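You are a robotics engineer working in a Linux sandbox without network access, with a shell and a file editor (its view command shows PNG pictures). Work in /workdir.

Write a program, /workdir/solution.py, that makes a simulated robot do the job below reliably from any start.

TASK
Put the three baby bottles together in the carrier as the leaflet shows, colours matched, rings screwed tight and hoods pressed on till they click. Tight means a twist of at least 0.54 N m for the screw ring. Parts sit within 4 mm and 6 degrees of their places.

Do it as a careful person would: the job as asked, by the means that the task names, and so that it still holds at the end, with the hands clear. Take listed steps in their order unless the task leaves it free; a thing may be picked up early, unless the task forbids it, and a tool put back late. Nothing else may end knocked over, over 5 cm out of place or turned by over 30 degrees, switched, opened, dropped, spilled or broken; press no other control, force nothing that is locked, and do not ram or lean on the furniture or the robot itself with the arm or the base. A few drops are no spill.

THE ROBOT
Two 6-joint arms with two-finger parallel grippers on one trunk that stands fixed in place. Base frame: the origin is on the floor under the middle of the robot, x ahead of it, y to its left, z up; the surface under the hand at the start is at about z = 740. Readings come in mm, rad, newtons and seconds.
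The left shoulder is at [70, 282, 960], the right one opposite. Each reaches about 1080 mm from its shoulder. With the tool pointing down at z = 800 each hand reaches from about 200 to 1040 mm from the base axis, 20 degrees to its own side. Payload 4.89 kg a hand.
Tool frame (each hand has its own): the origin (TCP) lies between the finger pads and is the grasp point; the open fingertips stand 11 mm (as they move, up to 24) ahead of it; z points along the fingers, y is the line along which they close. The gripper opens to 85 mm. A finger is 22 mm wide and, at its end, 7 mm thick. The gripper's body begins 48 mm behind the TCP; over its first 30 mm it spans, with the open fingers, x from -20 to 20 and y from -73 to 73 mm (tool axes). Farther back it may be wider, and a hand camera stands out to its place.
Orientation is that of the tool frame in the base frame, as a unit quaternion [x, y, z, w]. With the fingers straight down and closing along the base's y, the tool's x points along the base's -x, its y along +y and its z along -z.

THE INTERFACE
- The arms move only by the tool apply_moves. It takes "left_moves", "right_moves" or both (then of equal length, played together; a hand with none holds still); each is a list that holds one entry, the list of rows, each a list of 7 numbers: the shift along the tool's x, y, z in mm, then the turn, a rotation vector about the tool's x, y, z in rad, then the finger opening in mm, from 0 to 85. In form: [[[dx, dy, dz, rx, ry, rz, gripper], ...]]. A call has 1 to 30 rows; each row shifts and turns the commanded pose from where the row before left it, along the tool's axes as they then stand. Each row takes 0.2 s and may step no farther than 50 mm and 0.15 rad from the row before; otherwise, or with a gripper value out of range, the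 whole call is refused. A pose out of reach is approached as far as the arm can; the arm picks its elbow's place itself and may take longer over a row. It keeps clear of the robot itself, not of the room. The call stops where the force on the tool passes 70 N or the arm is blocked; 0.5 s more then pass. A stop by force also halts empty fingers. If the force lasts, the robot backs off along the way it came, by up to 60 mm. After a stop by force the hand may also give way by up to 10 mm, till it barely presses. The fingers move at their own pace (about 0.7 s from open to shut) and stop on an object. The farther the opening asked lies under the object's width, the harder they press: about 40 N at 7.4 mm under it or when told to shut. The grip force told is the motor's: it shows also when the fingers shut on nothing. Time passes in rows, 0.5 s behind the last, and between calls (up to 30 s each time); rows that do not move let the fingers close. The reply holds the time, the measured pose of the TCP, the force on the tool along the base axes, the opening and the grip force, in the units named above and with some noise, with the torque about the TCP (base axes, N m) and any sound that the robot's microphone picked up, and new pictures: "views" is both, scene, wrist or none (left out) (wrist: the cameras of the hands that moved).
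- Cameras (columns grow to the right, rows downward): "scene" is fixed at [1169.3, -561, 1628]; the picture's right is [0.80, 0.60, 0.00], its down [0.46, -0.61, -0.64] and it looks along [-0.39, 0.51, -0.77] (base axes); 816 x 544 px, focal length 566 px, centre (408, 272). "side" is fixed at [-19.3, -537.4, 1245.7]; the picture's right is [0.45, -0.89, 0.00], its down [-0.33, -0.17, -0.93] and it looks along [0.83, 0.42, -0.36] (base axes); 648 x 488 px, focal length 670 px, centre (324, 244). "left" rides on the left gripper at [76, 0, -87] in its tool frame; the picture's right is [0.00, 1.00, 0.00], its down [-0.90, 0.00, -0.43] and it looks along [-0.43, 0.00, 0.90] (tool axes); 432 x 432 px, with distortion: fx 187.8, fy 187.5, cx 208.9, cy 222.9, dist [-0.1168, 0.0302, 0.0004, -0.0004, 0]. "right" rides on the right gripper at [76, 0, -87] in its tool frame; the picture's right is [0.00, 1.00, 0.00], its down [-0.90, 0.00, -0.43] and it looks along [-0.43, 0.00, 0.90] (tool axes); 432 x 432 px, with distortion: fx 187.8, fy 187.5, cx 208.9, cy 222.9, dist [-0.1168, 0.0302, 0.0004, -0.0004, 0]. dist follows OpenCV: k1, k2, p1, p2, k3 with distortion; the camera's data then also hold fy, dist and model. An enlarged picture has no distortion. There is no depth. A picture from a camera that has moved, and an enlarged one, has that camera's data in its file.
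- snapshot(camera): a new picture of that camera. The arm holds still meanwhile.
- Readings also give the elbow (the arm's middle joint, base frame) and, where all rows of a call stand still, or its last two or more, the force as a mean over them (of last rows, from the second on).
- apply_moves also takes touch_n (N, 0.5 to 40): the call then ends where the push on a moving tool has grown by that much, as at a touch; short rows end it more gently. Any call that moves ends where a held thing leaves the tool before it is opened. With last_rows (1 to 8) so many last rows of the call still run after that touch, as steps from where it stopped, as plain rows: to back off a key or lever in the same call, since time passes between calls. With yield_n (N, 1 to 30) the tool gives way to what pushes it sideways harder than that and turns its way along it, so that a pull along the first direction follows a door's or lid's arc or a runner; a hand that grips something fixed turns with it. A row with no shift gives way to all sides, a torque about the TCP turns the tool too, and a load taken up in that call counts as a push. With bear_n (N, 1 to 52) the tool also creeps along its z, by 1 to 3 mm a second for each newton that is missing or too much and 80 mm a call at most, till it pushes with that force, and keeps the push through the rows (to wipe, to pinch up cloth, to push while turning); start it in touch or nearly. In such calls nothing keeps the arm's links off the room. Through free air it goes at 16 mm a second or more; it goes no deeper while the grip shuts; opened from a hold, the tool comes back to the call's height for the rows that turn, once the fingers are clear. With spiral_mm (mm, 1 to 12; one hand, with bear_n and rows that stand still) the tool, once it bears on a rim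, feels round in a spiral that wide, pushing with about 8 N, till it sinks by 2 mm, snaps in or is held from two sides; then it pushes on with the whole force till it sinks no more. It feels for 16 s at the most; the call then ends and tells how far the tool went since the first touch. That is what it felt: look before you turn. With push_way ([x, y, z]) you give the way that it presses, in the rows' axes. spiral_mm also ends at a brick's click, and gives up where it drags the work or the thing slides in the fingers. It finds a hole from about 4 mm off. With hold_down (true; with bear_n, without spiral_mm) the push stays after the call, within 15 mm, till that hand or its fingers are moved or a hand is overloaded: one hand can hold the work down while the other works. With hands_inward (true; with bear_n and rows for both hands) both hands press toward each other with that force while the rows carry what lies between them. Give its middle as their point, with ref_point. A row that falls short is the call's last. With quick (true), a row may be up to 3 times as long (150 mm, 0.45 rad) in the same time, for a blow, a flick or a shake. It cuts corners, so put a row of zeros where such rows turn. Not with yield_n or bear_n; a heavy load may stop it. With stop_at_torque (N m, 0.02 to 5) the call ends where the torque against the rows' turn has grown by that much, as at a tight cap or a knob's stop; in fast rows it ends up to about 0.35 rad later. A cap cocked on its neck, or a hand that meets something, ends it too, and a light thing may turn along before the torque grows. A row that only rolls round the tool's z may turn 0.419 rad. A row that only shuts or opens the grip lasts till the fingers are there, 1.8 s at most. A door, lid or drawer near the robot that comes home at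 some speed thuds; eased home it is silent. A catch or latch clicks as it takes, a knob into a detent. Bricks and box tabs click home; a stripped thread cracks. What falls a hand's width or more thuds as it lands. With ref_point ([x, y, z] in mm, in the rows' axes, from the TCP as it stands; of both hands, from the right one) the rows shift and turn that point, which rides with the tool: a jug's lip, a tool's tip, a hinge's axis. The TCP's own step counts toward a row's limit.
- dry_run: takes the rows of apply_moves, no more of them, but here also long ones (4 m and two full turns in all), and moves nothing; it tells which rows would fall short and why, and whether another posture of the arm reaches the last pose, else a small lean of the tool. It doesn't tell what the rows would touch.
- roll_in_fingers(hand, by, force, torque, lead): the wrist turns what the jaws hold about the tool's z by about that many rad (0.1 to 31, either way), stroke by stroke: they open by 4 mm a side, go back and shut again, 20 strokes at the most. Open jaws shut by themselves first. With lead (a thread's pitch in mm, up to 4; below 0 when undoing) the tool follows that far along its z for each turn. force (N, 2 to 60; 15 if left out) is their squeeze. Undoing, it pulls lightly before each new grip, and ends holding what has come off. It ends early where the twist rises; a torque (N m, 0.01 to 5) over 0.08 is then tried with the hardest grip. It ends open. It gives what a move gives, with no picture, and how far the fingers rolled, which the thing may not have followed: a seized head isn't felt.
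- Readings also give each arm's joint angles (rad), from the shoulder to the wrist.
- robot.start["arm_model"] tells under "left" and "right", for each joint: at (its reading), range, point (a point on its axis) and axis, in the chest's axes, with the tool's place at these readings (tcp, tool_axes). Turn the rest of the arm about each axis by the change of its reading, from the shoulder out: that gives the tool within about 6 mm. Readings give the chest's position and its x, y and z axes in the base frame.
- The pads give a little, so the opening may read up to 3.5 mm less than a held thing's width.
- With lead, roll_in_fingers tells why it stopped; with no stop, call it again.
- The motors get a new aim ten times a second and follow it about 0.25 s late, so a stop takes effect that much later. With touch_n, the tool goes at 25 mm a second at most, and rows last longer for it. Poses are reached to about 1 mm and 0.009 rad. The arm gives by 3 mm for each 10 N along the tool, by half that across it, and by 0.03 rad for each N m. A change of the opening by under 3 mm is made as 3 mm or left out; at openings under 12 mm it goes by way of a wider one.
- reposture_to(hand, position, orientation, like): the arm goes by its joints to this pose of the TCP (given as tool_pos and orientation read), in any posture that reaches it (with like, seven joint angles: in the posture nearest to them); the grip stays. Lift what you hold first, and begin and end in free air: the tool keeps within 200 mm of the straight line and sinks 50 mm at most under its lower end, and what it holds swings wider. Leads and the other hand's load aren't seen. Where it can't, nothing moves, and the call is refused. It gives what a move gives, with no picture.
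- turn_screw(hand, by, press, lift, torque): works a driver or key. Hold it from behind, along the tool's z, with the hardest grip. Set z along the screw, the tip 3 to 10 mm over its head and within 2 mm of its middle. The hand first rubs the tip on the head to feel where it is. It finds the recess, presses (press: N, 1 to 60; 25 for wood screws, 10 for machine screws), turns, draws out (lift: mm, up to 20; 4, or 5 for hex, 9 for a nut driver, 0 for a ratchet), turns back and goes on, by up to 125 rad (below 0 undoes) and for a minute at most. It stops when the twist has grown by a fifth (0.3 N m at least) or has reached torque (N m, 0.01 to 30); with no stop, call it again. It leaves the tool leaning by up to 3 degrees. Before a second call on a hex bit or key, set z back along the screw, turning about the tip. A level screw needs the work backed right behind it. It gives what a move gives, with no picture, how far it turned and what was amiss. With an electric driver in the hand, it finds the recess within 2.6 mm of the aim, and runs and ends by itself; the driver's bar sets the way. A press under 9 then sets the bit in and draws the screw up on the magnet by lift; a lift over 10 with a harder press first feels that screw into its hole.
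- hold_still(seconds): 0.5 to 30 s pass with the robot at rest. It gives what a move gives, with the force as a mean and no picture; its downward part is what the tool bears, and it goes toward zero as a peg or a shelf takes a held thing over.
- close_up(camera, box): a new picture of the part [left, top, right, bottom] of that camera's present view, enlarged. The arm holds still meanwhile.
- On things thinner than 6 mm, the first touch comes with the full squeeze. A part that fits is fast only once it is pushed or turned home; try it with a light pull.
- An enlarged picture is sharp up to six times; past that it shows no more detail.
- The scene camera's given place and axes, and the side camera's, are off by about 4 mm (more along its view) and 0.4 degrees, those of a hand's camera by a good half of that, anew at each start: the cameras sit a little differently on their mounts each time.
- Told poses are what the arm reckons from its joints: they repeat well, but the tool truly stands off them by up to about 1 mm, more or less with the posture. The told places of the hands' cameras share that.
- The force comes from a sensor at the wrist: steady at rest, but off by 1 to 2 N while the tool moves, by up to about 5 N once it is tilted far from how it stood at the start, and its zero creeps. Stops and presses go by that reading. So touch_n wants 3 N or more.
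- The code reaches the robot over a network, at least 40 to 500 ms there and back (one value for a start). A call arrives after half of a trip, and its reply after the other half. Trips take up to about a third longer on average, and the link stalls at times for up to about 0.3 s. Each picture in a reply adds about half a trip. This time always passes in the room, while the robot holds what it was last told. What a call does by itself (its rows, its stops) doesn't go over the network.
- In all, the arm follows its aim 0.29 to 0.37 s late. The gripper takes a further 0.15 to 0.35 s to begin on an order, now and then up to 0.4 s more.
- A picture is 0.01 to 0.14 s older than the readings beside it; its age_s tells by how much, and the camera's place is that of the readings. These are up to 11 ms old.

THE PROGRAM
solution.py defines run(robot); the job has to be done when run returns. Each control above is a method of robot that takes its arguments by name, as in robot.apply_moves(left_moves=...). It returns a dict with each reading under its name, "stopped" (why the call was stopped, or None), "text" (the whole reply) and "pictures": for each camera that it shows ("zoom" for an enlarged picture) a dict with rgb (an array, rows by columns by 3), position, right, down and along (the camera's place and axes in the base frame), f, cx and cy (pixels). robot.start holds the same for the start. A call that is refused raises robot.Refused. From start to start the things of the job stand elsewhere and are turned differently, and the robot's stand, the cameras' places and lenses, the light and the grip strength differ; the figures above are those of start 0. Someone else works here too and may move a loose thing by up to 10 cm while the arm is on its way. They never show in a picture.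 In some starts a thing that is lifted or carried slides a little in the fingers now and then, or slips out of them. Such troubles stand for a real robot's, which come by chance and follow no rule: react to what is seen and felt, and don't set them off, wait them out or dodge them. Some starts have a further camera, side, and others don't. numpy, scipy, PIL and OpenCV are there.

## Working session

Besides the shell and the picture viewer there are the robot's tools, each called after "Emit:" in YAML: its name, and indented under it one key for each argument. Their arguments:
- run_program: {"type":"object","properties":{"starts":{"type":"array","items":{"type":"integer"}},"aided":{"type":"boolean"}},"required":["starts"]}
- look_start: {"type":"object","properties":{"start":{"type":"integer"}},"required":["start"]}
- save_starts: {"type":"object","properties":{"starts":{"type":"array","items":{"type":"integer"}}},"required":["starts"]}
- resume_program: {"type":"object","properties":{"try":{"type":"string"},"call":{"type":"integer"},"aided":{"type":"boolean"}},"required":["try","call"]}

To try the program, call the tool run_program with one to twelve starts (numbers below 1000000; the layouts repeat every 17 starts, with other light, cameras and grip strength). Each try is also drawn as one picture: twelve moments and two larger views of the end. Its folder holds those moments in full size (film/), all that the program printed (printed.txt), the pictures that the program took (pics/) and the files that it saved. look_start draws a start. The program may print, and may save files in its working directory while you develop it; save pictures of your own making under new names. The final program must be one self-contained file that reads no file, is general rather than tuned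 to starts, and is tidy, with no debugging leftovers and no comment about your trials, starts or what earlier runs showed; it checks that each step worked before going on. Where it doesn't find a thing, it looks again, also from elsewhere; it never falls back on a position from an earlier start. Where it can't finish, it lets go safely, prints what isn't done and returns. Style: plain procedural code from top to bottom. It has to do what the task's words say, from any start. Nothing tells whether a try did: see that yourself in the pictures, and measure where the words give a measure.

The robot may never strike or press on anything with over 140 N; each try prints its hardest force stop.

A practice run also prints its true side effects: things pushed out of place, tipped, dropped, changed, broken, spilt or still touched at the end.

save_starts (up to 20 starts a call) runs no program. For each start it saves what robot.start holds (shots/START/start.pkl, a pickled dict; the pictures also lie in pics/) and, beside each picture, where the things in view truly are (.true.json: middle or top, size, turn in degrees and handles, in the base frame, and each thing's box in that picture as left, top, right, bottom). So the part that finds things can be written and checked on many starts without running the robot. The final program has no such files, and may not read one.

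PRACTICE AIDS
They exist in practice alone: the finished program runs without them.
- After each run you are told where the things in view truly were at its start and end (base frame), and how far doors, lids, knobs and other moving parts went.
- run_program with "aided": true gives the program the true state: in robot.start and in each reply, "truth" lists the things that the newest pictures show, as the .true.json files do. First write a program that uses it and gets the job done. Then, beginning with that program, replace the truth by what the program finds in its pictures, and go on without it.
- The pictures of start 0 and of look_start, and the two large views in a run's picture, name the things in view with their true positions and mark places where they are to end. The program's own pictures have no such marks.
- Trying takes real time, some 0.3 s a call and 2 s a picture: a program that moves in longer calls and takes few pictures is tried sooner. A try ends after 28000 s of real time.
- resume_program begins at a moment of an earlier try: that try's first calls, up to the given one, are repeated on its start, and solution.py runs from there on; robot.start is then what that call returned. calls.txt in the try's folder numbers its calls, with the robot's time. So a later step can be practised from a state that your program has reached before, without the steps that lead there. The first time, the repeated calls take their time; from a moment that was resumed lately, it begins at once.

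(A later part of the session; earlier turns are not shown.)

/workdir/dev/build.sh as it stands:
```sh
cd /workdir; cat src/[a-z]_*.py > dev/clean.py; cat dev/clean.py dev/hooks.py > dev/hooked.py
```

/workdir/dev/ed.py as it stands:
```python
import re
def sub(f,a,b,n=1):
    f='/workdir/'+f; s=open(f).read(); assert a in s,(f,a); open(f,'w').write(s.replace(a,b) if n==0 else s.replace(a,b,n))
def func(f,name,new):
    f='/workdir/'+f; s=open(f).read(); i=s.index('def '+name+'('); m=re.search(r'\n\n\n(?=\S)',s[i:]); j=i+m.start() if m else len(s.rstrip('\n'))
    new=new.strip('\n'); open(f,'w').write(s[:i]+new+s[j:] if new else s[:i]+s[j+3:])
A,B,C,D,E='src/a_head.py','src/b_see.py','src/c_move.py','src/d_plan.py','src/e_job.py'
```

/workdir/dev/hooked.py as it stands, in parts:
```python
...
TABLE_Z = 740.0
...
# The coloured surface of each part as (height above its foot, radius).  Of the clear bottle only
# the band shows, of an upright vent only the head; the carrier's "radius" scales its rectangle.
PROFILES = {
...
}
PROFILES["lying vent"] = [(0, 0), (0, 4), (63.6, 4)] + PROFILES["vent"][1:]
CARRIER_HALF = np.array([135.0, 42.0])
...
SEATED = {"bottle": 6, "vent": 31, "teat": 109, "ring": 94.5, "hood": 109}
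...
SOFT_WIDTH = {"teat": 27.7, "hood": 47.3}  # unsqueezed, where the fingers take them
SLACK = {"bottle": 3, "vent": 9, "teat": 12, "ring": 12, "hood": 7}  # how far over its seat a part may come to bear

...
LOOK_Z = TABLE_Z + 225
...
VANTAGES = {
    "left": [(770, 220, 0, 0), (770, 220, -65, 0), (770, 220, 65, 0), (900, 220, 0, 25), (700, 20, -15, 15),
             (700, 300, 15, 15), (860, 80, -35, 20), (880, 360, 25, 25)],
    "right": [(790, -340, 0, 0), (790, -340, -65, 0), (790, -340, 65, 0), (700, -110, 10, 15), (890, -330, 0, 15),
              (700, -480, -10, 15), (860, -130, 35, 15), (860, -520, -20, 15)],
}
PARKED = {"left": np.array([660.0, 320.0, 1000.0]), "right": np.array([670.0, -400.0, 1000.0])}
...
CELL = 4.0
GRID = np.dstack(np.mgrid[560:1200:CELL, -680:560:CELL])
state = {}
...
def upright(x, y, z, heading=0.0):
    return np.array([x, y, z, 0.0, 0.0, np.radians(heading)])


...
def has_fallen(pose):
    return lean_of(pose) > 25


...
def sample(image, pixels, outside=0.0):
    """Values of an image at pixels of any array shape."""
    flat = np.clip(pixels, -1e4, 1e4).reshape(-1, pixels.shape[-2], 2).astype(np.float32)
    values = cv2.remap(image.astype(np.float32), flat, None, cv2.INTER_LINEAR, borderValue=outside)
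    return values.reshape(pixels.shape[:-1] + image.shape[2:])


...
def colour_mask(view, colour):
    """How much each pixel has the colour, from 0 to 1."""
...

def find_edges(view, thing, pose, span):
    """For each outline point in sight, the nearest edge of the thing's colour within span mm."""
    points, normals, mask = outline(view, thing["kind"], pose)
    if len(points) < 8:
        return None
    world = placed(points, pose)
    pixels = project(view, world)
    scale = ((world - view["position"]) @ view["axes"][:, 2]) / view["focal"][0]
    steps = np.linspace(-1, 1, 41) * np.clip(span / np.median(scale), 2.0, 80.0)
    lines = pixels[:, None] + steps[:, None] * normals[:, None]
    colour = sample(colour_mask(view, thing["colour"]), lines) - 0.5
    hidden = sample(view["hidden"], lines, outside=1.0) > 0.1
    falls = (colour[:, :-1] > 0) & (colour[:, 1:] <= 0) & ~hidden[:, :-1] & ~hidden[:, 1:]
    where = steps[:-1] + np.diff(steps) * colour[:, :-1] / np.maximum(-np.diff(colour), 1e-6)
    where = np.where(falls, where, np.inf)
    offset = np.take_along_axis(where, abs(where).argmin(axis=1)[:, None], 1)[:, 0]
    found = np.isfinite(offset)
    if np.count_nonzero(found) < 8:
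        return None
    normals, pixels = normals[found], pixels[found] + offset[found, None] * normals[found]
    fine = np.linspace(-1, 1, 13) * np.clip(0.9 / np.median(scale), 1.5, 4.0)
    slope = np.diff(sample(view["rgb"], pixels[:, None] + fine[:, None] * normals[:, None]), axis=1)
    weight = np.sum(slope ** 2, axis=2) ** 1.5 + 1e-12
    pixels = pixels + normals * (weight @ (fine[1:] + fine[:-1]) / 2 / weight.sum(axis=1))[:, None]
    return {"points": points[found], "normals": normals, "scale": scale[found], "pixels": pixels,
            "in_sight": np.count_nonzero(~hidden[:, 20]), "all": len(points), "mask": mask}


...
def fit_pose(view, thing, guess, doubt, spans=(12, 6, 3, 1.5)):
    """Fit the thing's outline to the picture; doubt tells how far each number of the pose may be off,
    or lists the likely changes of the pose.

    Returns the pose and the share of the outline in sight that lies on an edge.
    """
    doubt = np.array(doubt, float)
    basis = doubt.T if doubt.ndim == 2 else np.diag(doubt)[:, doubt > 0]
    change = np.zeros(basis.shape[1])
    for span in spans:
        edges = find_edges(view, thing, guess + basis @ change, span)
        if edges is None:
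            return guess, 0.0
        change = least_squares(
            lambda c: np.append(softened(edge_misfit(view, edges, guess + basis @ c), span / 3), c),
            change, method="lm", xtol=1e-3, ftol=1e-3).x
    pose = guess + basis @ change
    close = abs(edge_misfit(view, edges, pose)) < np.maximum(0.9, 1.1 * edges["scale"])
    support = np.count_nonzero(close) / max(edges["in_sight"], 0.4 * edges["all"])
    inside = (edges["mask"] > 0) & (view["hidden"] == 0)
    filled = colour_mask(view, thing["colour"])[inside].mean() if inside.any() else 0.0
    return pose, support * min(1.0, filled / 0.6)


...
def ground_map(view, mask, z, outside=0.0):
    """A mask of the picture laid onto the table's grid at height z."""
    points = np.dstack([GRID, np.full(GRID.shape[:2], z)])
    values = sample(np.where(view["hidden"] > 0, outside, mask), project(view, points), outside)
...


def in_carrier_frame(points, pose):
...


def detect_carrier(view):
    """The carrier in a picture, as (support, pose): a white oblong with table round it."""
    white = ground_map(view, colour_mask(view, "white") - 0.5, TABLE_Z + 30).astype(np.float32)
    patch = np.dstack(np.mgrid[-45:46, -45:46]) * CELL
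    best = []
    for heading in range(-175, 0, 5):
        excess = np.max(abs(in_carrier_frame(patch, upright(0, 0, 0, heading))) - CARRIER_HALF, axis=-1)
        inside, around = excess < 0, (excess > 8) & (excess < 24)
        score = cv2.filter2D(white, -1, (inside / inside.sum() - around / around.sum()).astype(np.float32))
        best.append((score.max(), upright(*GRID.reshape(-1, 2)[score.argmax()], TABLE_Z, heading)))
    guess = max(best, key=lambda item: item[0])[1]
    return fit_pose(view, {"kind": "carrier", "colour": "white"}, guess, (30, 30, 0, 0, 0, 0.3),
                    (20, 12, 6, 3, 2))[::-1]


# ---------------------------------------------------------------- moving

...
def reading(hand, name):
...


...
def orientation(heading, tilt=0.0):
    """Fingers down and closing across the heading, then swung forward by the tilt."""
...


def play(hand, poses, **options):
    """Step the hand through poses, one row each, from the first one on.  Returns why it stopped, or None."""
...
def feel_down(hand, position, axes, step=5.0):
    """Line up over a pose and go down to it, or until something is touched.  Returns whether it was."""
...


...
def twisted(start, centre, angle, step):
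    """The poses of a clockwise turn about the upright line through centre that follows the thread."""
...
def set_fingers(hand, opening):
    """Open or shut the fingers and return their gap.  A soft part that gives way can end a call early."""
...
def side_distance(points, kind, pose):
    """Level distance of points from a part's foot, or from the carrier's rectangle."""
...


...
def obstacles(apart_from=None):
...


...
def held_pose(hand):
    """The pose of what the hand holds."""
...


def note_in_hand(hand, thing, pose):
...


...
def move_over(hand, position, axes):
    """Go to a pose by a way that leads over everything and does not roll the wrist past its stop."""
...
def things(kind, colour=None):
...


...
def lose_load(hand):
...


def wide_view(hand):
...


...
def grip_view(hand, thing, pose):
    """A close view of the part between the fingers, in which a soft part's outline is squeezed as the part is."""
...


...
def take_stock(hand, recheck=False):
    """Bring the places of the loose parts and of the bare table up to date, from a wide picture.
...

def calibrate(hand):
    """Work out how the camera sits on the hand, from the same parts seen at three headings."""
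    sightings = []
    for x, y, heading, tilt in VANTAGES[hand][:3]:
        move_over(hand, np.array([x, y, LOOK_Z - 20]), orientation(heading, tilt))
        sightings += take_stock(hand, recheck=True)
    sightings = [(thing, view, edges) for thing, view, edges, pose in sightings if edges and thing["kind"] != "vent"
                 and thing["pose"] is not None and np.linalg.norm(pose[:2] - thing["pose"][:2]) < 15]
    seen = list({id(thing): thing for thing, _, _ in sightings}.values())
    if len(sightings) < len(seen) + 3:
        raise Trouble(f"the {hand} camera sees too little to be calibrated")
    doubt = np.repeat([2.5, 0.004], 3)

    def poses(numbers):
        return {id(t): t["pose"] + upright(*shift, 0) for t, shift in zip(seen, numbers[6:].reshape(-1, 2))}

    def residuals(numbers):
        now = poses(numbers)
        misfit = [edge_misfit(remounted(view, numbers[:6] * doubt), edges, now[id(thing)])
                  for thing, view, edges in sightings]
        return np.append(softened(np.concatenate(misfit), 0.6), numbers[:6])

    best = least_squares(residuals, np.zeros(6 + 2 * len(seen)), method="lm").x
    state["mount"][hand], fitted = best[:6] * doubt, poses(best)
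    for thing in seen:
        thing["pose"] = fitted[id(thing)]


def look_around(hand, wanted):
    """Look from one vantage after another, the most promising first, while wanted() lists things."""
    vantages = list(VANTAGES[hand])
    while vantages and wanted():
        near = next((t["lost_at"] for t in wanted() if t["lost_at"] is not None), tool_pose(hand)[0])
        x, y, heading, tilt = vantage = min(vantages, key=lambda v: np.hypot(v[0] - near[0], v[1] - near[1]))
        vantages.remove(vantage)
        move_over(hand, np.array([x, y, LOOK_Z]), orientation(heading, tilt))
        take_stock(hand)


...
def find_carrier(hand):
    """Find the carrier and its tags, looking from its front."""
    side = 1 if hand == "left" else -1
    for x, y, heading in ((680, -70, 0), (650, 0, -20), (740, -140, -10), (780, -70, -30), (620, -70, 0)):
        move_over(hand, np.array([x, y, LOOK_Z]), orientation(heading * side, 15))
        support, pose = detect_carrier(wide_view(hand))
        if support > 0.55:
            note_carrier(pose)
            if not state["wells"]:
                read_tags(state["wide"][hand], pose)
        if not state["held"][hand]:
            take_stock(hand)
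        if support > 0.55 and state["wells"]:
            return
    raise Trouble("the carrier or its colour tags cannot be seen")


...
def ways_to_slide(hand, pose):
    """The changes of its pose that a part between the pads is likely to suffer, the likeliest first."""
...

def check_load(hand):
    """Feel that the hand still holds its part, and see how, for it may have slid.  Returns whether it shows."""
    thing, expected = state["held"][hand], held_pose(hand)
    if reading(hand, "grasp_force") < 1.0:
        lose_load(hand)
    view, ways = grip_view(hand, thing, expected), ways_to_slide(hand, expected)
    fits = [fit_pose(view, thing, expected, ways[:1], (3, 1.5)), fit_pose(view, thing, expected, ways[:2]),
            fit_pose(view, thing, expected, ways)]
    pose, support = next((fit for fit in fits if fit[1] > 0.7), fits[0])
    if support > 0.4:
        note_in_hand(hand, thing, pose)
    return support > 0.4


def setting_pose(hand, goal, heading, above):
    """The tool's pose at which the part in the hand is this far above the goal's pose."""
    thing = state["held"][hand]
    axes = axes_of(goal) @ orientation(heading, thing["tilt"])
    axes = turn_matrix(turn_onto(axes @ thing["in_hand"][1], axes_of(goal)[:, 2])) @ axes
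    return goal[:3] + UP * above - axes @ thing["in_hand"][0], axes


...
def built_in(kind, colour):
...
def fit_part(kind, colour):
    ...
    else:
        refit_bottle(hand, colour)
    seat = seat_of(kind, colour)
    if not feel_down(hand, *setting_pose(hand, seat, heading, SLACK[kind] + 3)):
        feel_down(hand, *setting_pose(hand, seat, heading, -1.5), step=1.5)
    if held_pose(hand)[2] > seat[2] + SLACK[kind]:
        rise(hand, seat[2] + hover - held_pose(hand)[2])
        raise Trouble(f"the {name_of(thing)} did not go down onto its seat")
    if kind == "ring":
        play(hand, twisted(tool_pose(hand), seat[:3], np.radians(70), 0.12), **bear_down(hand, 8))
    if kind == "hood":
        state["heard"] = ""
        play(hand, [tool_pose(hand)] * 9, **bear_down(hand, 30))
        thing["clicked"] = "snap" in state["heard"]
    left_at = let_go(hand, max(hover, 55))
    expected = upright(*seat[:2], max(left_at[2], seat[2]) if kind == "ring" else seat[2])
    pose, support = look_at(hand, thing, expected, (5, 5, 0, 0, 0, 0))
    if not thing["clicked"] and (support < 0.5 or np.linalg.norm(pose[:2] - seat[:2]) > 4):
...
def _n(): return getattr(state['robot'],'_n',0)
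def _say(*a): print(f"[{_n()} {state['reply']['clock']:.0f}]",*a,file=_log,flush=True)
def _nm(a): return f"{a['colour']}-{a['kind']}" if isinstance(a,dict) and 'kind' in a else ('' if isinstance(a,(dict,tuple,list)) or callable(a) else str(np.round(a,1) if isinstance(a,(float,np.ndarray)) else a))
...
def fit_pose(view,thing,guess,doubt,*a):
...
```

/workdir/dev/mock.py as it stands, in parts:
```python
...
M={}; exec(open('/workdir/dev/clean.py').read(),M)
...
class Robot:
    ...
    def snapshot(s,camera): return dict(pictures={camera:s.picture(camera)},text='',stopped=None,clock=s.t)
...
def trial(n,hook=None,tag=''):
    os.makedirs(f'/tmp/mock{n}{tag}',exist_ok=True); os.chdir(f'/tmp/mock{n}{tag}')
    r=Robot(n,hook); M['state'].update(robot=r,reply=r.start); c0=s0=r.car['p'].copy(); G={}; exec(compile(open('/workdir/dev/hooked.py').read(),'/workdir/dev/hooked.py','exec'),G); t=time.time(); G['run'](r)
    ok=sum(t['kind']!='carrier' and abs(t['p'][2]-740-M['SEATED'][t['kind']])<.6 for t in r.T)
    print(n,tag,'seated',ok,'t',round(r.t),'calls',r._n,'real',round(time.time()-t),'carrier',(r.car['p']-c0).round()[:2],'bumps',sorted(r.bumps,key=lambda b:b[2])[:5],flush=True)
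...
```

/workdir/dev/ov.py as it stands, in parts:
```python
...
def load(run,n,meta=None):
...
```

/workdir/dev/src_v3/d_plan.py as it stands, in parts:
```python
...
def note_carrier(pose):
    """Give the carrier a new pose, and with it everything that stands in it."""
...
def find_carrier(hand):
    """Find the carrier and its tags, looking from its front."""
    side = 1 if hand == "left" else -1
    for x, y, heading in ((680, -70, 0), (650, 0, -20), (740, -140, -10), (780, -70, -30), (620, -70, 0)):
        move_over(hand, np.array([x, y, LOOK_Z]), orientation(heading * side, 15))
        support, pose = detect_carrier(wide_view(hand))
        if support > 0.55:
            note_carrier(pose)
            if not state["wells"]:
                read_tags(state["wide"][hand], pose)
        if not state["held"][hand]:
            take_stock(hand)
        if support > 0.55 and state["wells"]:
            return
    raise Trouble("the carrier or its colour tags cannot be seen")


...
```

View /workdir/dev/a.png

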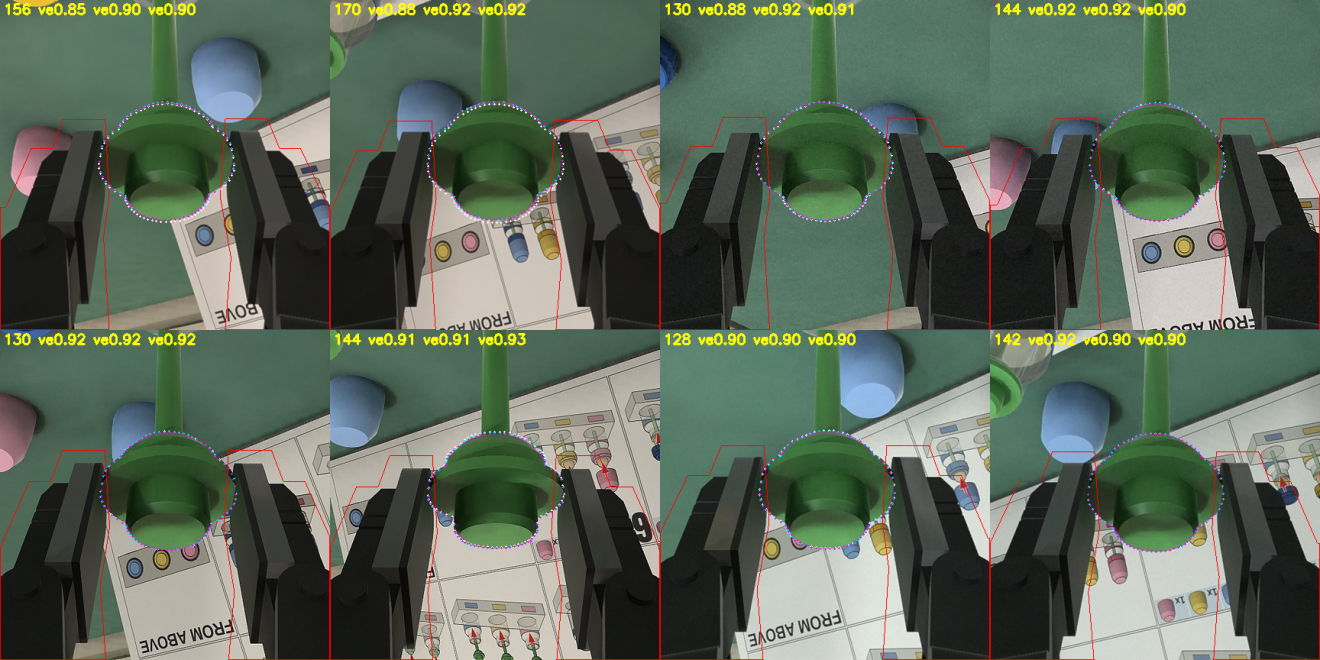

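```bash
cd /workdir && cat > /tmp/ed2.py <<'EOF'
import sys; sys.path.insert(0,'/workdir/dev')
from ed import *
for f in (A,B,D): sub(f,'"lying vent"','"whole vent"',0)
sub(A,"# the band shows, of an upright vent only the head; the carrier's","# the band shows, of a vent in a holder only the head; the carrier's")
sub(B,'''    return "whole vent" if kind == "vent" and has_fallen(pose) else kind''',
'''    return "whole vent" if kind == "vent" and (has_fallen(pose) or pose[2] > TABLE_Z + 60) else kind''')
# occlusion
sub(B,'''def find_edges(view, thing, pose, span):''','''def screened(view, points):
    """Which points lie behind the carrier or the rack, as the camera sees them."""
    behind, eye = np.zeros(len(points), bool), view["position"]
    for kind, place, radius, top in obstacles():
        if kind in ("carrier", "rack"):
            crossing = eye + (points - eye) * (eye[2] - top) / np.maximum(eye[2] - points[:, 2:], 1.0)
            behind |= (points[:, 2] < top - 3) & (side_distance(crossing, kind, place) <= radius)
    return behind


def find_edges(view, thing, pose, span):''')
sub(B,'''    hidden = sample(view["hidden"], lines, outside=1.0) > 0.1
''','''    behind = screened(view, world) & (thing["kind"] != "carrier")
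    hidden = (sample(view["hidden"], lines, outside=1.0) > 0.1) | behind[:, None]
''')
sub(B,'''"all": len(points), "mask": mask}''','''"all": len(points), "mask": mask,
            "open": 1 - behind.mean()}''')
sub(B,'''min(1.0, filled / 0.6)''','''min(1.0, filled / (0.6 * edges["open"]))''')
# carrier detection
func(B,'detect_carrier','''
def detect_carrier(view):
    """The carrier in a picture, as (support, pose): a white oblong with table round it."""
    white = ground_map(view, colour_mask(view, "white"), TABLE_Z + 30, 0.5).astype(np.float32)
    table = ground_map(view, colour_mask(view, "table"), TABLE_Z + 30, 0.3).astype(np.float32)
    patch = np.dstack(np.mgrid[-45:46, -45:46]) * CELL
    best = []
    for heading in range(-175, 0, 5):
        excess = np.max(abs(in_carrier_frame(patch, upright(0, 0, 0, heading))) - CARRIER_HALF, axis=-1)
        inside, around = excess < 0, (excess > 8) & (excess < 24)
        score = cv2.filter2D(white, -1, inside / inside.sum()) + cv2.filter2D(table, -1, around / around.sum())
        best.append((score.max(), upright(*GRID.reshape(-1, 2)[score.argmax()], TABLE_Z, heading)))
    guess = max(best, key=lambda item: item[0])[1]
    return fit_pose(view, {"kind": "carrier", "colour": "white"}, guess, (30, 30, 0, 0, 0, 0.3),
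                    (20, 12, 6, 3, 2))[::-1]
''')
# vantages
sub(A,'''(700, 300, 15, 15), (860, 80, -35, 20), (880, 360, 25, 25)],''','''(700, 300, 15, 15), (860, 80, -35, 20), (880, 360, 25, 25), (900, 0, -80, 15)],''')
sub(A,'''(700, -480, -10, 15), (860, -130, 35, 15), (860, -520, -20, 15)],''','''(700, -480, -10, 15), (860, -130, 35, 15), (860, -520, -20, 15), (900, -100, 80, 15)],''')
sub(D,'''def calibrate(hand):''','''def go_to_look(hand, x, y, heading, tilt, height=LOOK_Z):
    """Bring the camera to a vantage, with empty fingers opened out of its way."""
    if not state["held"][hand]:
        state["opening"][hand] = 85
    move_over(hand, np.array([x, y, height]), orientation(heading, tilt))


def calibrate(hand):''')
sub(D,'''    for x, y, heading, tilt in VANTAGES[hand][:3]:
        move_over(hand, np.array([x, y, LOOK_Z - 20]), orientation(heading, tilt))
''','''    for vantage in VANTAGES[hand][:3]:
        go_to_look(hand, *vantage, LOOK_Z - 20)
''')
sub(D,'''        x, y, heading, tilt = vantage = min(vantages''','''        vantage = min(vantages''')
sub(D,'''        move_over(hand, np.array([x, y, LOOK_Z]), orientation(heading, tilt))
        take_stock(hand)''','''        go_to_look(hand, *vantage)
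        take_stock(hand)''')
sub(D,'''        move_over(hand, np.array([x, y, LOOK_Z]), orientation(heading * side, 15))''','''        go_to_look(hand, x, y, heading * side, 15)''')
# slides
func(E,'check_load','''
def check_load(hand):
    """Feel that the hand still holds its part, and see how, for it may have slid.

    Returns whether its pose in the fingers is known well.  Of the slid parts only a vent shows its lean clearly.
    """
    thing, expected = state["held"][hand], held_pose(hand)
    if reading(hand, "grasp_force") < 1.0:
        lose_load(hand)
    view, ways = grip_view(hand, thing, expected), ways_to_slide(hand, expected)
    still = fit_pose(view, thing, expected, ways[:1], (3, 1.5))
    slid = [fit_pose(view, thing, expected, ways[:count]) for count in (2, len(ways))]
    pose, support = next((fit for fit in [still] + slid if fit[1] > 0.7), still)
    if thing["kind"] == "vent":
        pose, support = slid[-1]
    if support > 0.4:
        note_in_hand(hand, thing, pose)
    return support > 0.4 and (pose is still[0] or thing["kind"] == "vent")
''')
sub(E,'''    if kind == "ring":
        play(hand, twisted(''','''    if kind == "teat":
        set_fingers(hand, TEAT_EASED)
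        feel_down(hand, *setting_pose(hand, seat, heading, -1.5), step=1.5)
    if kind == "ring":
        play(hand, twisted(''')
sub(A,'''SLACK = {''','''TEAT_EASED = 22.5  # the opening at which a teat is round enough to pass over the top of the vent
SLACK = {''')
EOF
python3 /tmp/ed2.py
cat >> dev/hooks.py <<'EOF'
_dumps={}
def _dump():
    _dumps[_n()]=_pk.dumps({k:v for k,v in state.items() if k not in('robot','reply','wide','bare')}|{'bare':np.packbits(state['bare'])}); _pk.dump(_dumps,open('states.pkl','wb'))
def _dumping(name):
    f=_G[name]
    def g(*a,**k): _dump(); return f(*a,**k)
    _G[name]=g
for _x in('fit_part','tighten'): _dumping(_x)
EOF
cat > dev/torture.py <<'EOF'


# ======== practice only: drop parts on purpose
_P=dict(bottle=.5,vent=.5,teat=.5,ring=.4,hood=.4); _arm={}; _rng=[]; _pick=pick_up; _call2=call
def pick_up(hand,thing,goal):
    _pick(hand,thing,goal)
    if not _rng: _rng.append(np.random.default_rng(int(abs(sum(state['robot'].start['left_tool_pos']))*10+abs(sum(state['robot'].start['right_tool_pos']))*1000)))
    if not thing.get('tortured') and goal[2]>TABLE_Z+3 and not has_fallen(goal):
        thing['tortured']=1
        if _rng[0].random()<_P[thing['kind']]: _arm[hand]=int(_rng[0].integers(3,14))
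def call(name,**a):
    h=[h for h in _arm if h+'_moves' in a]
    if not h: return _call2(name,**a)
    h=h[0]; rows=a[h+'_moves'][0]; k=_arm[h]
    if len(rows)<k+3 and len(rows)<12: _arm[h]=max(0,k-len(rows)); return _call2(name,**a)
    del _arm[h]; k=min(k,len(rows)-3); rows=[r[:6]+[r[6] if i<k else reading(h,'finger_gap')+16] for i,r in enumerate(rows[:k+4])]
    r=_call2(name,**{h+'_moves':[rows]}); t=state['held'][h]; _say('!!! DROP',_nm(t),k,held_pose(h)[:3])
    state['robot'].hold_still(seconds=1.5)
    T=state['robot'].snapshot(camera='scene').get('truth') or []
    _say('!!! NOW',[(x['centre'],x['tilt']) for x in T if x['name'].endswith({'vent':'tube'}.get(t['kind'],t['kind']))],'carrier',things('carrier')[0]['pose']*[1,1,1,1,1,57.3])
    r['stopped']='left the tool'; r[h+'_grasp_force']=0.0
    return r
EOF
cat > dev/resume.py <<'EOF'
"""resume.py RUN n [steps] [extra.py]: make solution.py go on from the state dumped at log number n, for so many steps."""
import sys,pickle,base64,zlib
run,n=sys.argv[1],int(sys.argv[2]); steps=int(sys.argv[3]) if len(sys.argv)>3 else 1
D=pickle.load(open(f'/workdir/runs/{run}/states.pkl','rb')); assert n in D,list(D)
open('/workdir/solution.py','w').write(open('/workdir/dev/hooked.py').read()+f'''
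import base64 as _b,zlib as _z
def survey(hand):
    if hand=='right': return
    s=_pk.loads(_z.decompress(_b.b64decode({base64.b64encode(zlib.compress(D[n]))!r}))); s['bare']=np.unpackbits(s['bare'])[:state['bare'].size].reshape(state['bare'].shape)>0
    state.update(s); state['racks']=things('rack'); state['robot'].start.setdefault('arm_model',{pickle.load(open('/workdir/shots/0/start.pkl','rb'))['arm_model']!r})
    for t in state['things']: t['given_up']=False
    for h in PARKED: wide_view(h)
def draw_carrier_near(): state['things']=[t for t in state['things'] if t['kind']!='rack']+state['racks']
_left=[{steps}]; _fit=fit_part
def fit_part(kind,colour):
    if built_in(kind,colour) or _left[0]<=0: return
    _fit(kind,colour); _left[0]-=1
_tig=tighten; _hood=put_hood_on
def tighten(colour):
    if _left[0]>0 and not any(t['seat'] for t in things('hood')) and things('ring',colour)[0]['pose'][2]>TABLE_Z+SEATED['ring']+2: _tig(colour); _left[0]-=1
def put_hood_on(colour):
    if _left[0]>0: _hood(colour)
'''+(open(sys.argv[4]).read() if len(sys.argv)>4 else ''))
EOF
sh dev/build.sh; export OMP_NUM_THREADS=1 OPENBLAS_NUM_THREADS=1; python3 dev/mock.py 10 13
cat > /tmp/g.py <<'EOF'
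import sys; sys.path.insert(0,'/workdir/dev')
from ov import *
M['state']['things']=[]; out=[]
for run in ['021_start200','021_start201','021_start202','021_start203','019_start6','019_start111','019_start113','019_start115']:
    meta=pickle.load(open(f'/workdir/runs/{run}/meta.pkl','rb'))
    for m in meta:
        f=[f for f in m['fits'] if f[0]=='carrier' and f[3][0]==30]
        if not f: continue
        _,im,v=load(run,m['n'],meta); s,p=M['detect_carrier'](v); t=[t for t in m['truth'] if 'carrier' in t['name']]
        out.append(f"{run[-3:]}/{m['n']} {f[0][5]:.2f}>{s:.2f} e{np.linalg.norm(p[:2]-t[0]['centre'][:2]) if t else -1:.0f}")
print(*out,sep=' | ')
M['state'].update(robot=type('R',(),{'start':pickle.load(open('/workdir/shots/0/start.pkl','rb'))}),reply={'chest position':[0,0,960]})
for h in('left','right'): print([tuple(np.round(M['posture'](h,np.array([x,y,M['LOOK_Z']]),M['orientation'](a,b))[:2]).tolist()) for x,y,a,b in M['VANTAGES'][h]])
EOF
python3 /tmp/g.py
```

```text
All three bottles are put together.
10  seated 15 t 755 calls 428 real 46 carrier [-80. -40.] bumps []
All three bottles are put together.
13  seated 15 t 743 calls 419 real 45 carrier [-20. -20.] bumps []
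200/62 1.00>1.00 e1 | 200/71 0.41>0.41 e363 | 200/75 0.49>0.49 e466 | 200/79 0.98>0.98 e0 | 200/82 0.37>0.37 e362 | 200/86 0.48>0.48 e447 | 200/90 0.99>0.99 e0 | 200/102 0.97>0.97 e0 | 201/62 0.95>0.95 e0 | 201/74 0.99>0.99 e1 | 202/64 0.93>0.93 e2 | 202/76 0.93>0.93 e1 | 203/64 0.96>0.96 e0 | 203/76 0.96>0.96 e1 | rt6/62 0.99>0.38 e314 | rt6/74 0.98>0.41 e257 | 111/63 0.83>0.83 e2 | 111/75 0.96>0.96 e2 | 113/60 0.40>0.40 e323 | 113/63 0.43>0.41 e294 | 113/66 0.90>0.90 e1 | 113/78 1.00>1.00 e1 | 115/61 1.00>0.49 e293 | 115/73 1.00>0.54 e279
[(145.0, 5.0), (145.0, -60.0), (145.0, 70.0), (131.0, 5.0), (194.0, 7.0), (136.0, 15.0), (106.0, -22.0), (103.0, 21.0), (-9.0, -64.0)]
[(148.0, 4.0), (148.0, -61.0), (148.0, 69.0), (236.0, -5.0), (119.0, 3.0), (303.0, 8.0), (102.0, 25.0), (146.0, -3.0), (24.0, 71.0)]
```

```bash
cd /workdir && cat > /tmp/ed2.py <<'EOF'
import sys; sys.path.insert(0,'/workdir/dev')
from ed import *
sub(B,'''        score = cv2.filter2D(white, -1, inside / inside.sum()) + cv2.filter2D(table, -1, around / around.sum())
''','''        score = sum(cv2.filter2D(image, -1, zone / zone.sum(), borderType=cv2.BORDER_CONSTANT)
                    for image, zone in ((white, inside), (table, around)))
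''')
sub(A,"(900, 0, -80, 15)","(895, 40, -80, 20)")
EOF
python3 /tmp/ed2.py; sh dev/build.sh;  OMP_NUM_THREADS=1 python3 /tmp/g.py
```

```text
200/62 1.00>1.00 e1 | 200/71 0.41>1.00 e0 | 200/75 0.49>0.99 e1 | 200/79 0.98>0.98 e0 | 200/82 0.37>1.00 e1 | 200/86 0.48>0.99 e1 | 200/90 0.99>0.99 e0 | 200/102 0.97>0.97 e0 | 201/62 0.95>0.95 e0 | 201/74 0.99>0.99 e1 | 202/64 0.93>0.93 e2 | 202/76 0.93>0.93 e1 | 203/64 0.96>0.96 e0 | 203/76 0.96>0.96 e1 | rt6/62 0.99>0.99 e1 | rt6/74 0.98>0.98 e1 | 111/63 0.83>0.83 e2 | 111/75 0.96>0.96 e2 | 113/60 0.40>0.83 e0 | 113/63 0.43>0.85 e1 | 113/66 0.90>0.90 e1 | 113/78 1.00>1.00 e1 | 115/61 1.00>1.00 e1 | 115/73 1.00>1.00 e1
[(145.0, 5.0), (145.0, -60.0), (145.0, 70.0), (131.0, 5.0), (194.0, 7.0), (136.0, 15.0), (106.0, -22.0), (103.0, 21.0), (22.0, -68.0)]
[(148.0, 4.0), (148.0, -61.0), (148.0, 69.0), (236.0, -5.0), (119.0, 3.0), (303.0, 8.0), (102.0, 25.0), (146.0, -3.0), (24.0, 71.0)]
```

```bash
cd /workdir && sed -i 's/if support > 0.55 and state\["wells"\]/if support > 0.6 and state["wells"]/' src/d_plan.py && python3 - <<'EOF'
import sys; sys.path.insert(0,'/workdir/dev')
from ed import *
sub(D,'''        if support > 0.55:
            note_carrier(pose)''','''        if support > 0.6:
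            note_carrier(pose)''')
EOF
sh dev/build.sh; cat dev/hooked.py dev/torture.py > solution.py; cat > dev/drops.py <<'EOF'
"""One line for each drop: what fell where, how long until the step was done, and the troubles on the way."""
import sys,re
for f in sys.argv[1:]:
    L=[l.rstrip() for l in open(f+'/log.txt')]; print('==',f.split('/')[-1],[l for l in L if 'CRASH' in l][:1] or '')
    step=None; ev=[]
    def flush(t):
        if step and ev: print(' ',step[0],step[1],f'{t-step[2]}s:',' ; '.join(ev)[:520])
    for l in L:
        m=re.match(r'\[(\d+) (\d+)\] (.*)',l)
        if not m: continue
        n,t,x=int(m[1]),int(m[2]),m[3]
        if x.startswith(('> fit_part','> tighten','END','> draw_carrier')):
            if not step or x[2:]!=step[1]: flush(t); step=(n,x[2:],t); ev=[]
        elif x.startswith(('!!! DROP','!!! SLIP')): ev.append(x[4:8]+f'@{n}')
        elif x.startswith('!!! NOW'): ev.append(','.join(f'({a},{b},{c})t{d}' for a,b,c,d in re.findall(r'\[(-?\d+)\.0, (-?\d+)\.0, (-?\d+)\.0\], (\d+)',x) if int(d)>2) or 'upright')
        elif x.startswith('!!! TROUBLE') and 'slipped' not in x:
            s=re.sub(r'the (pink |yellow |blue |latex |green )?','',x[12:]); ev.append('"' if any(e.startswith(s) for e in ev) else s+f'@{n}')
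        elif x.startswith(('> set_aside','> make_room','> drag')): ev.append(x.split()[1][:9]+(' '+x.split()[2].split('-')[-1] if 'room' not in x else ''))
EOF
python3 dev/drops.py runs/021_start20[01]
```

```text
== 021_start200 
  60 draw_carrier_near 71s: carrier is not yet within reach@80
  175 fit_part vent pink 52s: SLIP@183 ; upright
  202 fit_part teat blue 49s: SLIP@210 ; (701,189,751)t110
  243 fit_part teat pink 57s: set_aside teat
== 021_start201 
  175 fit_part teat yellow 153s: teat does not sit in its place@189
  250 fit_part teat pink 589s: teat cannot be found@295 ; " ; " ; " ; " ; "
```

Emit:
run_program:
  starts: [204,205,206,207]
  aided: true

```text
start 204: the program ran to its end; ended at 1001 s after 502 calls; force stops 0; side effects: none; picture: runs/022_start204/film.png
truly, at the start (base frame, mm): bottle carrier middle [850.0, -61.0, 757.0], turned -110.0 degrees; vented bottle middle [796.0, 217.0, 790.0], turned -83.0 degrees; vent tube middle [971.0, 286.0, 795.0], turned -62.0 degrees; latex teat middle [748.0, 320.0, 759.0], turned -62.0 degrees; vented bottle middle [839.0, 140.0, 790.0], turned -94.0 degrees; vent tube middle [1001.0, 229.0, 795.0], turned -62.0 degrees; latex teat middle [711.0, 238.0, 759.0], turned -105.0 degrees; vented bottle middle [875.0, 277.0, 790.0], turned -95.0 degrees; vent tube middle [1031.0, 171.0, 795.0], turned -62.0 degrees; latex teat middle [669.0, 98.0, 759.0], turned -78.0 degrees; screw ring middle [783.0, -469.0, 750.0], turned -55.0 degrees; bottle hood middle [801.0, -290.0, 763.0], turned -79.0 degrees; screw ring middle [721.0, -264.0, 750.0], turned -82.0 degrees; bottle hood middle [903.0, -376.0, 763.0], turned -84.0 degrees; screw ring middle [747.0, -376.0, 750.0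], turned -87.0 degrees; bottle hood middle [883.0, -272.0, 763.0], turned -64.0 degrees
truly, at the end (base frame, mm): bottle carrier middle [811.0, -71.0, 757.0], turned -90.0 degrees; vented bottle middle [811.0, 20.0, 796.0], turned -112.0 degrees; vent tube middle [809.0, -161.0, 815.0], turned -66.0 degrees; latex teat middle [809.0, -161.0, 868.0], turned 43.0 degrees; vented bottle middle [848.0, 136.0, 790.0], turned -104.0 degrees; vent tube middle [811.0, 20.0, 815.0], turned -70.0 degrees; latex teat middle [810.0, 239.0, 750.0], turned 95.0 degrees; vented bottle middle [810.0, -161.0, 796.0], turned 43.0 degrees; vent tube middle [1031.0, 173.0, 795.0], turned -66.0 degrees; latex teat middle [811.0, 20.0, 868.0], turned 74.0 degrees; screw ring middle [811.0, 20.0, 845.0], turned 155.0 degrees; bottle hood middle [811.0, 20.0, 872.0], turned -52.0 degrees; screw ring middle [721.0, -264.0, 750.0], turned -82.0 degrees; bottle hood middle [903.0, -376.0, 763.0], turned -84.0 degrees; screw ring middle [732.0, -364.0, 750.0], turned -112.0 degrees; bottle hood middle [883.0, -272.0, 763.0], turned -64.0 degrees
Trying again: the blue bottle slipped out of the fingers.
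Trying again: the fingers did not get hold of the yellow bottle.
Trying again: the yellow bottle slipped out of the fingers.
Trying again: the yellow bottle did not go down onto its seat.
Trying again: the yellow bottle did not go down onto its seat.
Trying again: the yellow bottle did not go down onto its seat.
Trying again: the latex teat slipped out of the fingers.
Trying again: the latex teat slipped out of the fingers.
Trying again: the latex teat slipped out of the fingers.
Trying again: the fingers did not get hold of the latex teat.
Trying again: the blue ring slipped out of the fingers.
Trying again: the right hand fell short of its goal.
Trying again: the right hand fell short of its goal.
Trying again: the right hand fell short of its goal.
Trying again: the right hand fell short of its goal.
Not done: the yellow bottle from standing it in the carrier on, because the yellow bottle did not go down onto its seat.
Not done: the blue bottle from putting on its ring on, because the blue ring did not go down onto its seat.

start 205: the program ran to its end; ended at 898 s after 485 calls; force stops 0; side effects: none; picture: runs/022_start205/film.png
truly, at the start (base frame, mm): bottle carrier middle [830.0, -72.0, 757.0], turned -105.0 degrees; vented bottle middle [820.0, 219.0, 790.0], turned -90.0 degrees; vent tube middle [970.0, 302.0, 795.0], turned -63.0 degrees; latex teat middle [702.0, 281.0, 759.0], turned -97.0 degrees; vented bottle middle [842.0, 134.0, 790.0], turned -101.0 degrees; vent tube middle [1000.0, 244.0, 795.0], turned -63.0 degrees; latex teat middle [740.0, 203.0, 759.0], turned -82.0 degrees; vented bottle middle [832.0, 327.0, 790.0], turned -96.0 degrees; vent tube middle [1029.0, 187.0, 795.0], turned -63.0 degrees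; latex teat middle [671.0, 24.0, 759.0], turned -122.0 degrees; screw ring middle [723.0, -453.0, 750.0], turned -112.0 degrees; bottle hood middle [838.0, -369.0, 763.0], turned -95.0 degrees; screw ring middle [714.0, -266.0, 750.0], turned -102.0 degrees; bottle hood middle [841.0, -484.0, 763.0], turned -81.0 degrees; screw ring middle [743.0, -355.0, 750.0], turned -104.0 degrees; bottle hood middle [906.0, -262.0, 763.0], turned -110.0 degrees
truly, at the end (base frame, mm): bottle carrier middle [811.0, -82.0, 757.0], turned -93.0 degrees; vented bottle middle [816.0, 7.0, 796.0], turned -110.0 degrees; vent tube middle [808.0, -174.0, 815.0], turned -72.0 degrees; latex teat middle [720.0, 394.0, 751.0], turned 68.0 degrees; vented bottle middle [809.0, -82.0, 796.0], turned -138.0 degrees; vent tube middle [815.0, 8.0, 815.0], turned 143.0 degrees; latex teat middle [808.0, -174.0, 868.0], turned -115.0 degrees; vented bottle middle [807.0, -174.0, 796.0], turned 166.0 degrees; vent tube middle [809.0, -82.0, 815.0], turned -61.0 degrees; latex teat middle [887.0, -101.0, 751.0], turned -180.0 degrees; screw ring middle [723.0, -453.0, 750.0], turned -112.0 degrees; bottle hood middle [838.0, -369.0, 763.0], turned -95.0 degrees; screw ring middle [714.0, -266.0, 750.0], turned -102.0 degrees; bottle hood middle [841.0, -484.0, 763.0], turned -81.0 degrees; screw ring middle [807.0, -174.0, 845.0], turned 81.0 degrees; bottle hood middle [807.0, -174.0, 872.0], turned -101.0 degrees
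Trying again: the blue bottle slipped out of the fingers.
Trying again: the blue bottle slipped out of the fingers.
Trying again: the blue bottle slipped out of the fingers.
Trying again: the yellow bottle slipped out of the fingers.
Trying again: the yellow bottle did not go down onto its seat.
Trying again: the yellow bottle did not go down onto its seat.
Trying again: the green vent slipped out of the fingers.
Trying again: the latex teat slipped out of the fingers.
Trying again: the latex teat does not sit in its place.
Trying again: the latex teat slipped out of the fingers.
Trying again: the latex teat does not sit in its place.
Trying again: no room can be made for the hand.
Trying again: no room can be made for the hand.
Trying again: no room can be made for the hand.
Trying again: no room can be made for the hand.
Trying again: no room can be made for the hand.
Trying again: no room can be made for the hand.
Trying again: no room can be made for the hand.
Trying again: no room can be made for the hand.
Trying again: the blue hood slipped out of the fingers.
Not done: the yellow bottle from putting on its teat on, because no room can be made for the hand.
Not done: the pink bottle from putting on its teat on, because no room can be made for the hand.

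start 206: the program ran to its end; ended at 1428 s after 673 calls; force stops 0; side effects: none; picture: runs/022_start206/film.png
truly, at the start (base frame, mm): bottle carrier middle [904.0, -76.0, 757.0], turned -102.0 degrees; vented bottle middle [825.0, 212.0, 790.0], turned -77.0 degrees; vent tube middle [956.0, 299.0, 795.0], turned -82.0 degrees; latex teat middle [663.0, 290.0, 759.0], turned -102.0 degrees; vented bottle middle [757.0, 38.0, 790.0], turned -74.0 degrees; vent tube middle [964.0, 235.0, 795.0], turned -82.0 degrees; latex teat middle [671.0, 166.0, 759.0], turned -73.0 degrees; vented bottle middle [807.0, 316.0, 790.0], turned -71.0 degrees; vent tube middle [973.0, 170.0, 795.0], turned -82.0 degrees; latex teat middle [788.0, 119.0, 759.0], turned -92.0 degrees; screw ring middle [769.0, -459.0, 750.0], turned -114.0 degrees; bottle hood middle [957.0, -390.0, 763.0], turned -98.0 degrees; screw ring middle [701.0, -238.0, 750.0], turned -69.0 degrees; bottle hood middle [876.0, -366.0, 763.0], turned -67.0 degrees; screw ring middle [777.0, -343.0, 750.0], turned -87.0 degrees; bottle hood middle [786.0, -152.0, 763.0], turned -117.0 degrees
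truly, at the end (base frame, mm): 
Trying again: the yellow bottle slipped out of the fingers.
Trying again: the pink bottle slipped out of the fingers.
Trying again: the green vent slipped out of the fingers.
Trying again: the green vent cannot be found.
Trying again: the green vent cannot be found.
Trying again: the green vent cannot be found.
Trying again: the green vent cannot be found.
Trying again: the green vent cannot be found.
Trying again: the latex teat slipped out of the fingers.
Trying again: the yellow ring slipped out of the fingers.
Not done: the pink bottle from putting in its vent on, because the green vent cannot be found.

start 207: the program ran to its end; ended at 1003 s after 516 calls; force stops 0; side effects: none; picture: runs/022_start207/film.png
truly, at the start (base frame, mm): bottle carrier middle [848.0, -85.0, 757.0], turned -102.0 degrees; vented bottle middle [844.0, 231.0, 790.0], turned -72.0 degrees; vent tube middle [967.0, 280.0, 795.0], turned -95.0 degrees; latex teat middle [697.0, 288.0, 759.0], turned -82.0 degrees; vented bottle middle [801.0, 124.0, 790.0], turned -118.0 degrees; vent tube middle [962.0, 215.0, 795.0], turned -95.0 degrees; latex teat middle [719.0, 208.0, 759.0], turned -81.0 degrees; vented bottle middle [851.0, 320.0, 790.0], turned -73.0 degrees; vent tube middle [957.0, 150.0, 795.0], turned -95.0 degrees; latex teat middle [709.0, 111.0, 759.0], turned -76.0 degrees; screw ring middle [694.0, -375.0, 750.0], turned -63.0 degrees; bottle hood middle [851.0, -355.0, 763.0], turned -105.0 degrees; screw ring middle [733.0, -227.0, 750.0], turned -88.0 degrees; bottle hood middle [888.0, -486.0, 763.0], turned -76.0 degrees; screw ring middle [756.0, -299.0, 750.0], turned -97.0 degrees; bottle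 hood middle [882.0, -275.0, 763.0], turned -98.0 degrees
truly, at the end (base frame, mm): bottle carrier middle [829.0, -86.0, 757.0], turned -82.0 degrees; vented bottle middle [816.0, 3.0, 796.0], turned 153.0 degrees; vent tube middle [841.0, -177.0, 815.0], turned -84.0 degrees; latex teat middle [829.0, -86.0, 868.0], turned -82.0 degrees; vented bottle middle [829.0, -87.0, 796.0], turned -84.0 degrees; vent tube middle [840.0, 62.0, 769.0], turned -77.0 degrees; latex teat middle [841.0, -177.0, 868.0], turned -115.0 degrees; vented bottle middle [841.0, -176.0, 796.0], turned -113.0 degrees; vent tube middle [829.0, -86.0, 815.0], turned -164.0 degrees; latex teat middle [791.0, 260.0, 759.0], turned -61.0 degrees; screw ring middle [694.0, -375.0, 750.0], turned -63.0 degrees; bottle hood middle [851.0, -355.0, 763.0], turned -105.0 degrees; screw ring middle [829.0, -87.0, 845.0], turned 121.0 degrees; bottle hood middle [829.0, -87.0, 872.0], turned -44.0 degrees; screw ring middle [841.0, -176.0, 845.0], turned 92.0 degrees; bottle hood middle [841.0, -176.0, 872.0], turned -85.0 degrees
Trying again: the yellow bottle slipped out of the fingers.
Trying again: the pink bottle slipped out of the fingers.
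Trying again: the pink bottle slipped out of the fingers.
Trying again: the green vent slipped out of the fingers.
Trying again: no room can be made for the hand.
Trying again: no room can be made for the hand.
Trying again: no room can be made for the hand.
Trying again: no room can be made for the hand.
Trying again: the latex teat slipped out of the fingers.
Trying again: the yellow ring did not go down onto its seat.
Trying again: the yellow ring did not go down onto its seat.
Trying again: the yellow hood sat askew in the fingers.
Not done: the pink bottle from putting in its vent on, because no room can be made for the hand.
```

```bash
cd /workdir && python3 dev/drops.py runs/022_start20[4-7]
```

```text
== 022_start204 
  73 fit_part bottle blue 113s: DROP@82 ; (852,296,766)t90 ; set_aside bottle ; set_aside bottle
  129 fit_part bottle yellow 85s: fingers did not get hold of bottle@135 ; DROP@150 ; upright ; bottle did not go down onto its seat@170 ; " ; " ; "
  233 fit_part teat blue 149s: DROP@241 ; (730,141,751)t110 ; DROP@255 ; (744,173,751)t110,(689,180,750)t109 ; DROP@273 ; (743,375,751)t110,(744,173,751)t110,(689,180,750)t109 ; set_aside teat
  310 fit_part teat pink 137s: set_aside teat ; set_aside teat ; fingers did not get hold of teat@330 ; set_aside teat
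  381 fit_part ring blue 134s: DROP@389 ; upright ; set_aside ring ; set_aside ring ; right hand fell short of its goal@412 ; set_aside ring ; " ; set_aside ring ; " ; set_aside ring ; " ; set_aside ring ; ring did not go down onto its seat@442
== 022_start205 
  74 fit_part bottle blue 179s: DROP@83 ; (849,369,766)t90 ; set_aside bottle ; SLIP@97 ; (840,376,766)t90 ; set_aside bottle ; set_aside bottle ; SLIP@124 ; (677,99,766)t90 ; set_aside bottle ; set_aside bottle
  171 fit_part bottle yellow 57s: DROP@179 ; upright ; bottle did not go down onto its seat@197 ; "
  237 fit_part vent yellow 54s: DROP@245 ; (934,160,751)t80
  282 fit_part teat blue 134s: DROP@290 ; (720,394,751)t110 ; teat does not sit in its place@312
  354 fit_part teat yellow 91s: DROP@362 ; (720,394,751)t110 ; teat does not sit in its place@386 ; set_aside teat ; make_room ; set_aside hood ; set_aside teat ; make_room ; no room can be made for hand@402 ; set_aside teat ; make_room ; " ; set_aside teat ; make_room ; " ; set_aside teat ; make_room ; "
  402 fit_part teat pink 0s: set_aside teat ; make_room ; no room can be made for hand@402 ; set_aside teat ; make_room ; " ; set_aside teat ; make_room ; " ; set_aside teat ; make_room ; " ; set_aside teat ; make_room ; " ; set_aside teat ; make_room ; "
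  455 fit_part hood blue 55s: DROP@464 ; upright
== 022_start206 
  63 draw_carrier_near 57s: set_aside hood
  107 fit_part bottle yellow 49s: DROP@115 ; upright
  136 fit_part bottle pink 53s: DROP@145 ; upright
  182 fit_part vent yellow 143s: DROP@190 ; upright
  246 fit_part vent pink 525s: vent cannot be found@283 ; " ; " ; " ; " ; "
  491 fit_part teat yellow 60s: DROP@499 ; upright
  521 fit_part ring yellow 60s: DROP@530 ; upright
== 022_start207 
  93 fit_part bottle yellow 102s: DROP@101 ; (831,-102,799)t48 ; set_aside bottle ; set_aside bottle
  147 fit_part bottle pink 119s: DROP@155 ; (817,-13,799)t49 ; set_aside bottle ; SLIP@182 ; (740,90,766)t90 ; set_aside bottle
  243 fit_part vent pink 129s: DROP@251 ; (840,63,769)t52 ; set_aside vent ; make_room ; set_aside teat ; set_aside vent ; make_room ; set_aside teat ; set_aside vent ; make_room ; set_aside teat ; set_aside vent ; make_room ; no room can be made for hand@306 ; set_aside vent ; make_room ; " ; set_aside vent ; make_room ; " ; set_aside vent ; make_room ; " ; set_aside vent ; make_room ; "
  306 fit_part teat blue 83s: DROP@314 ; upright
  352 fit_part ring yellow 49s: ring did not go down onto its seat@366 ; "
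  471 fit_part hood yellow 59s: hood sat askew in fingers@486
```

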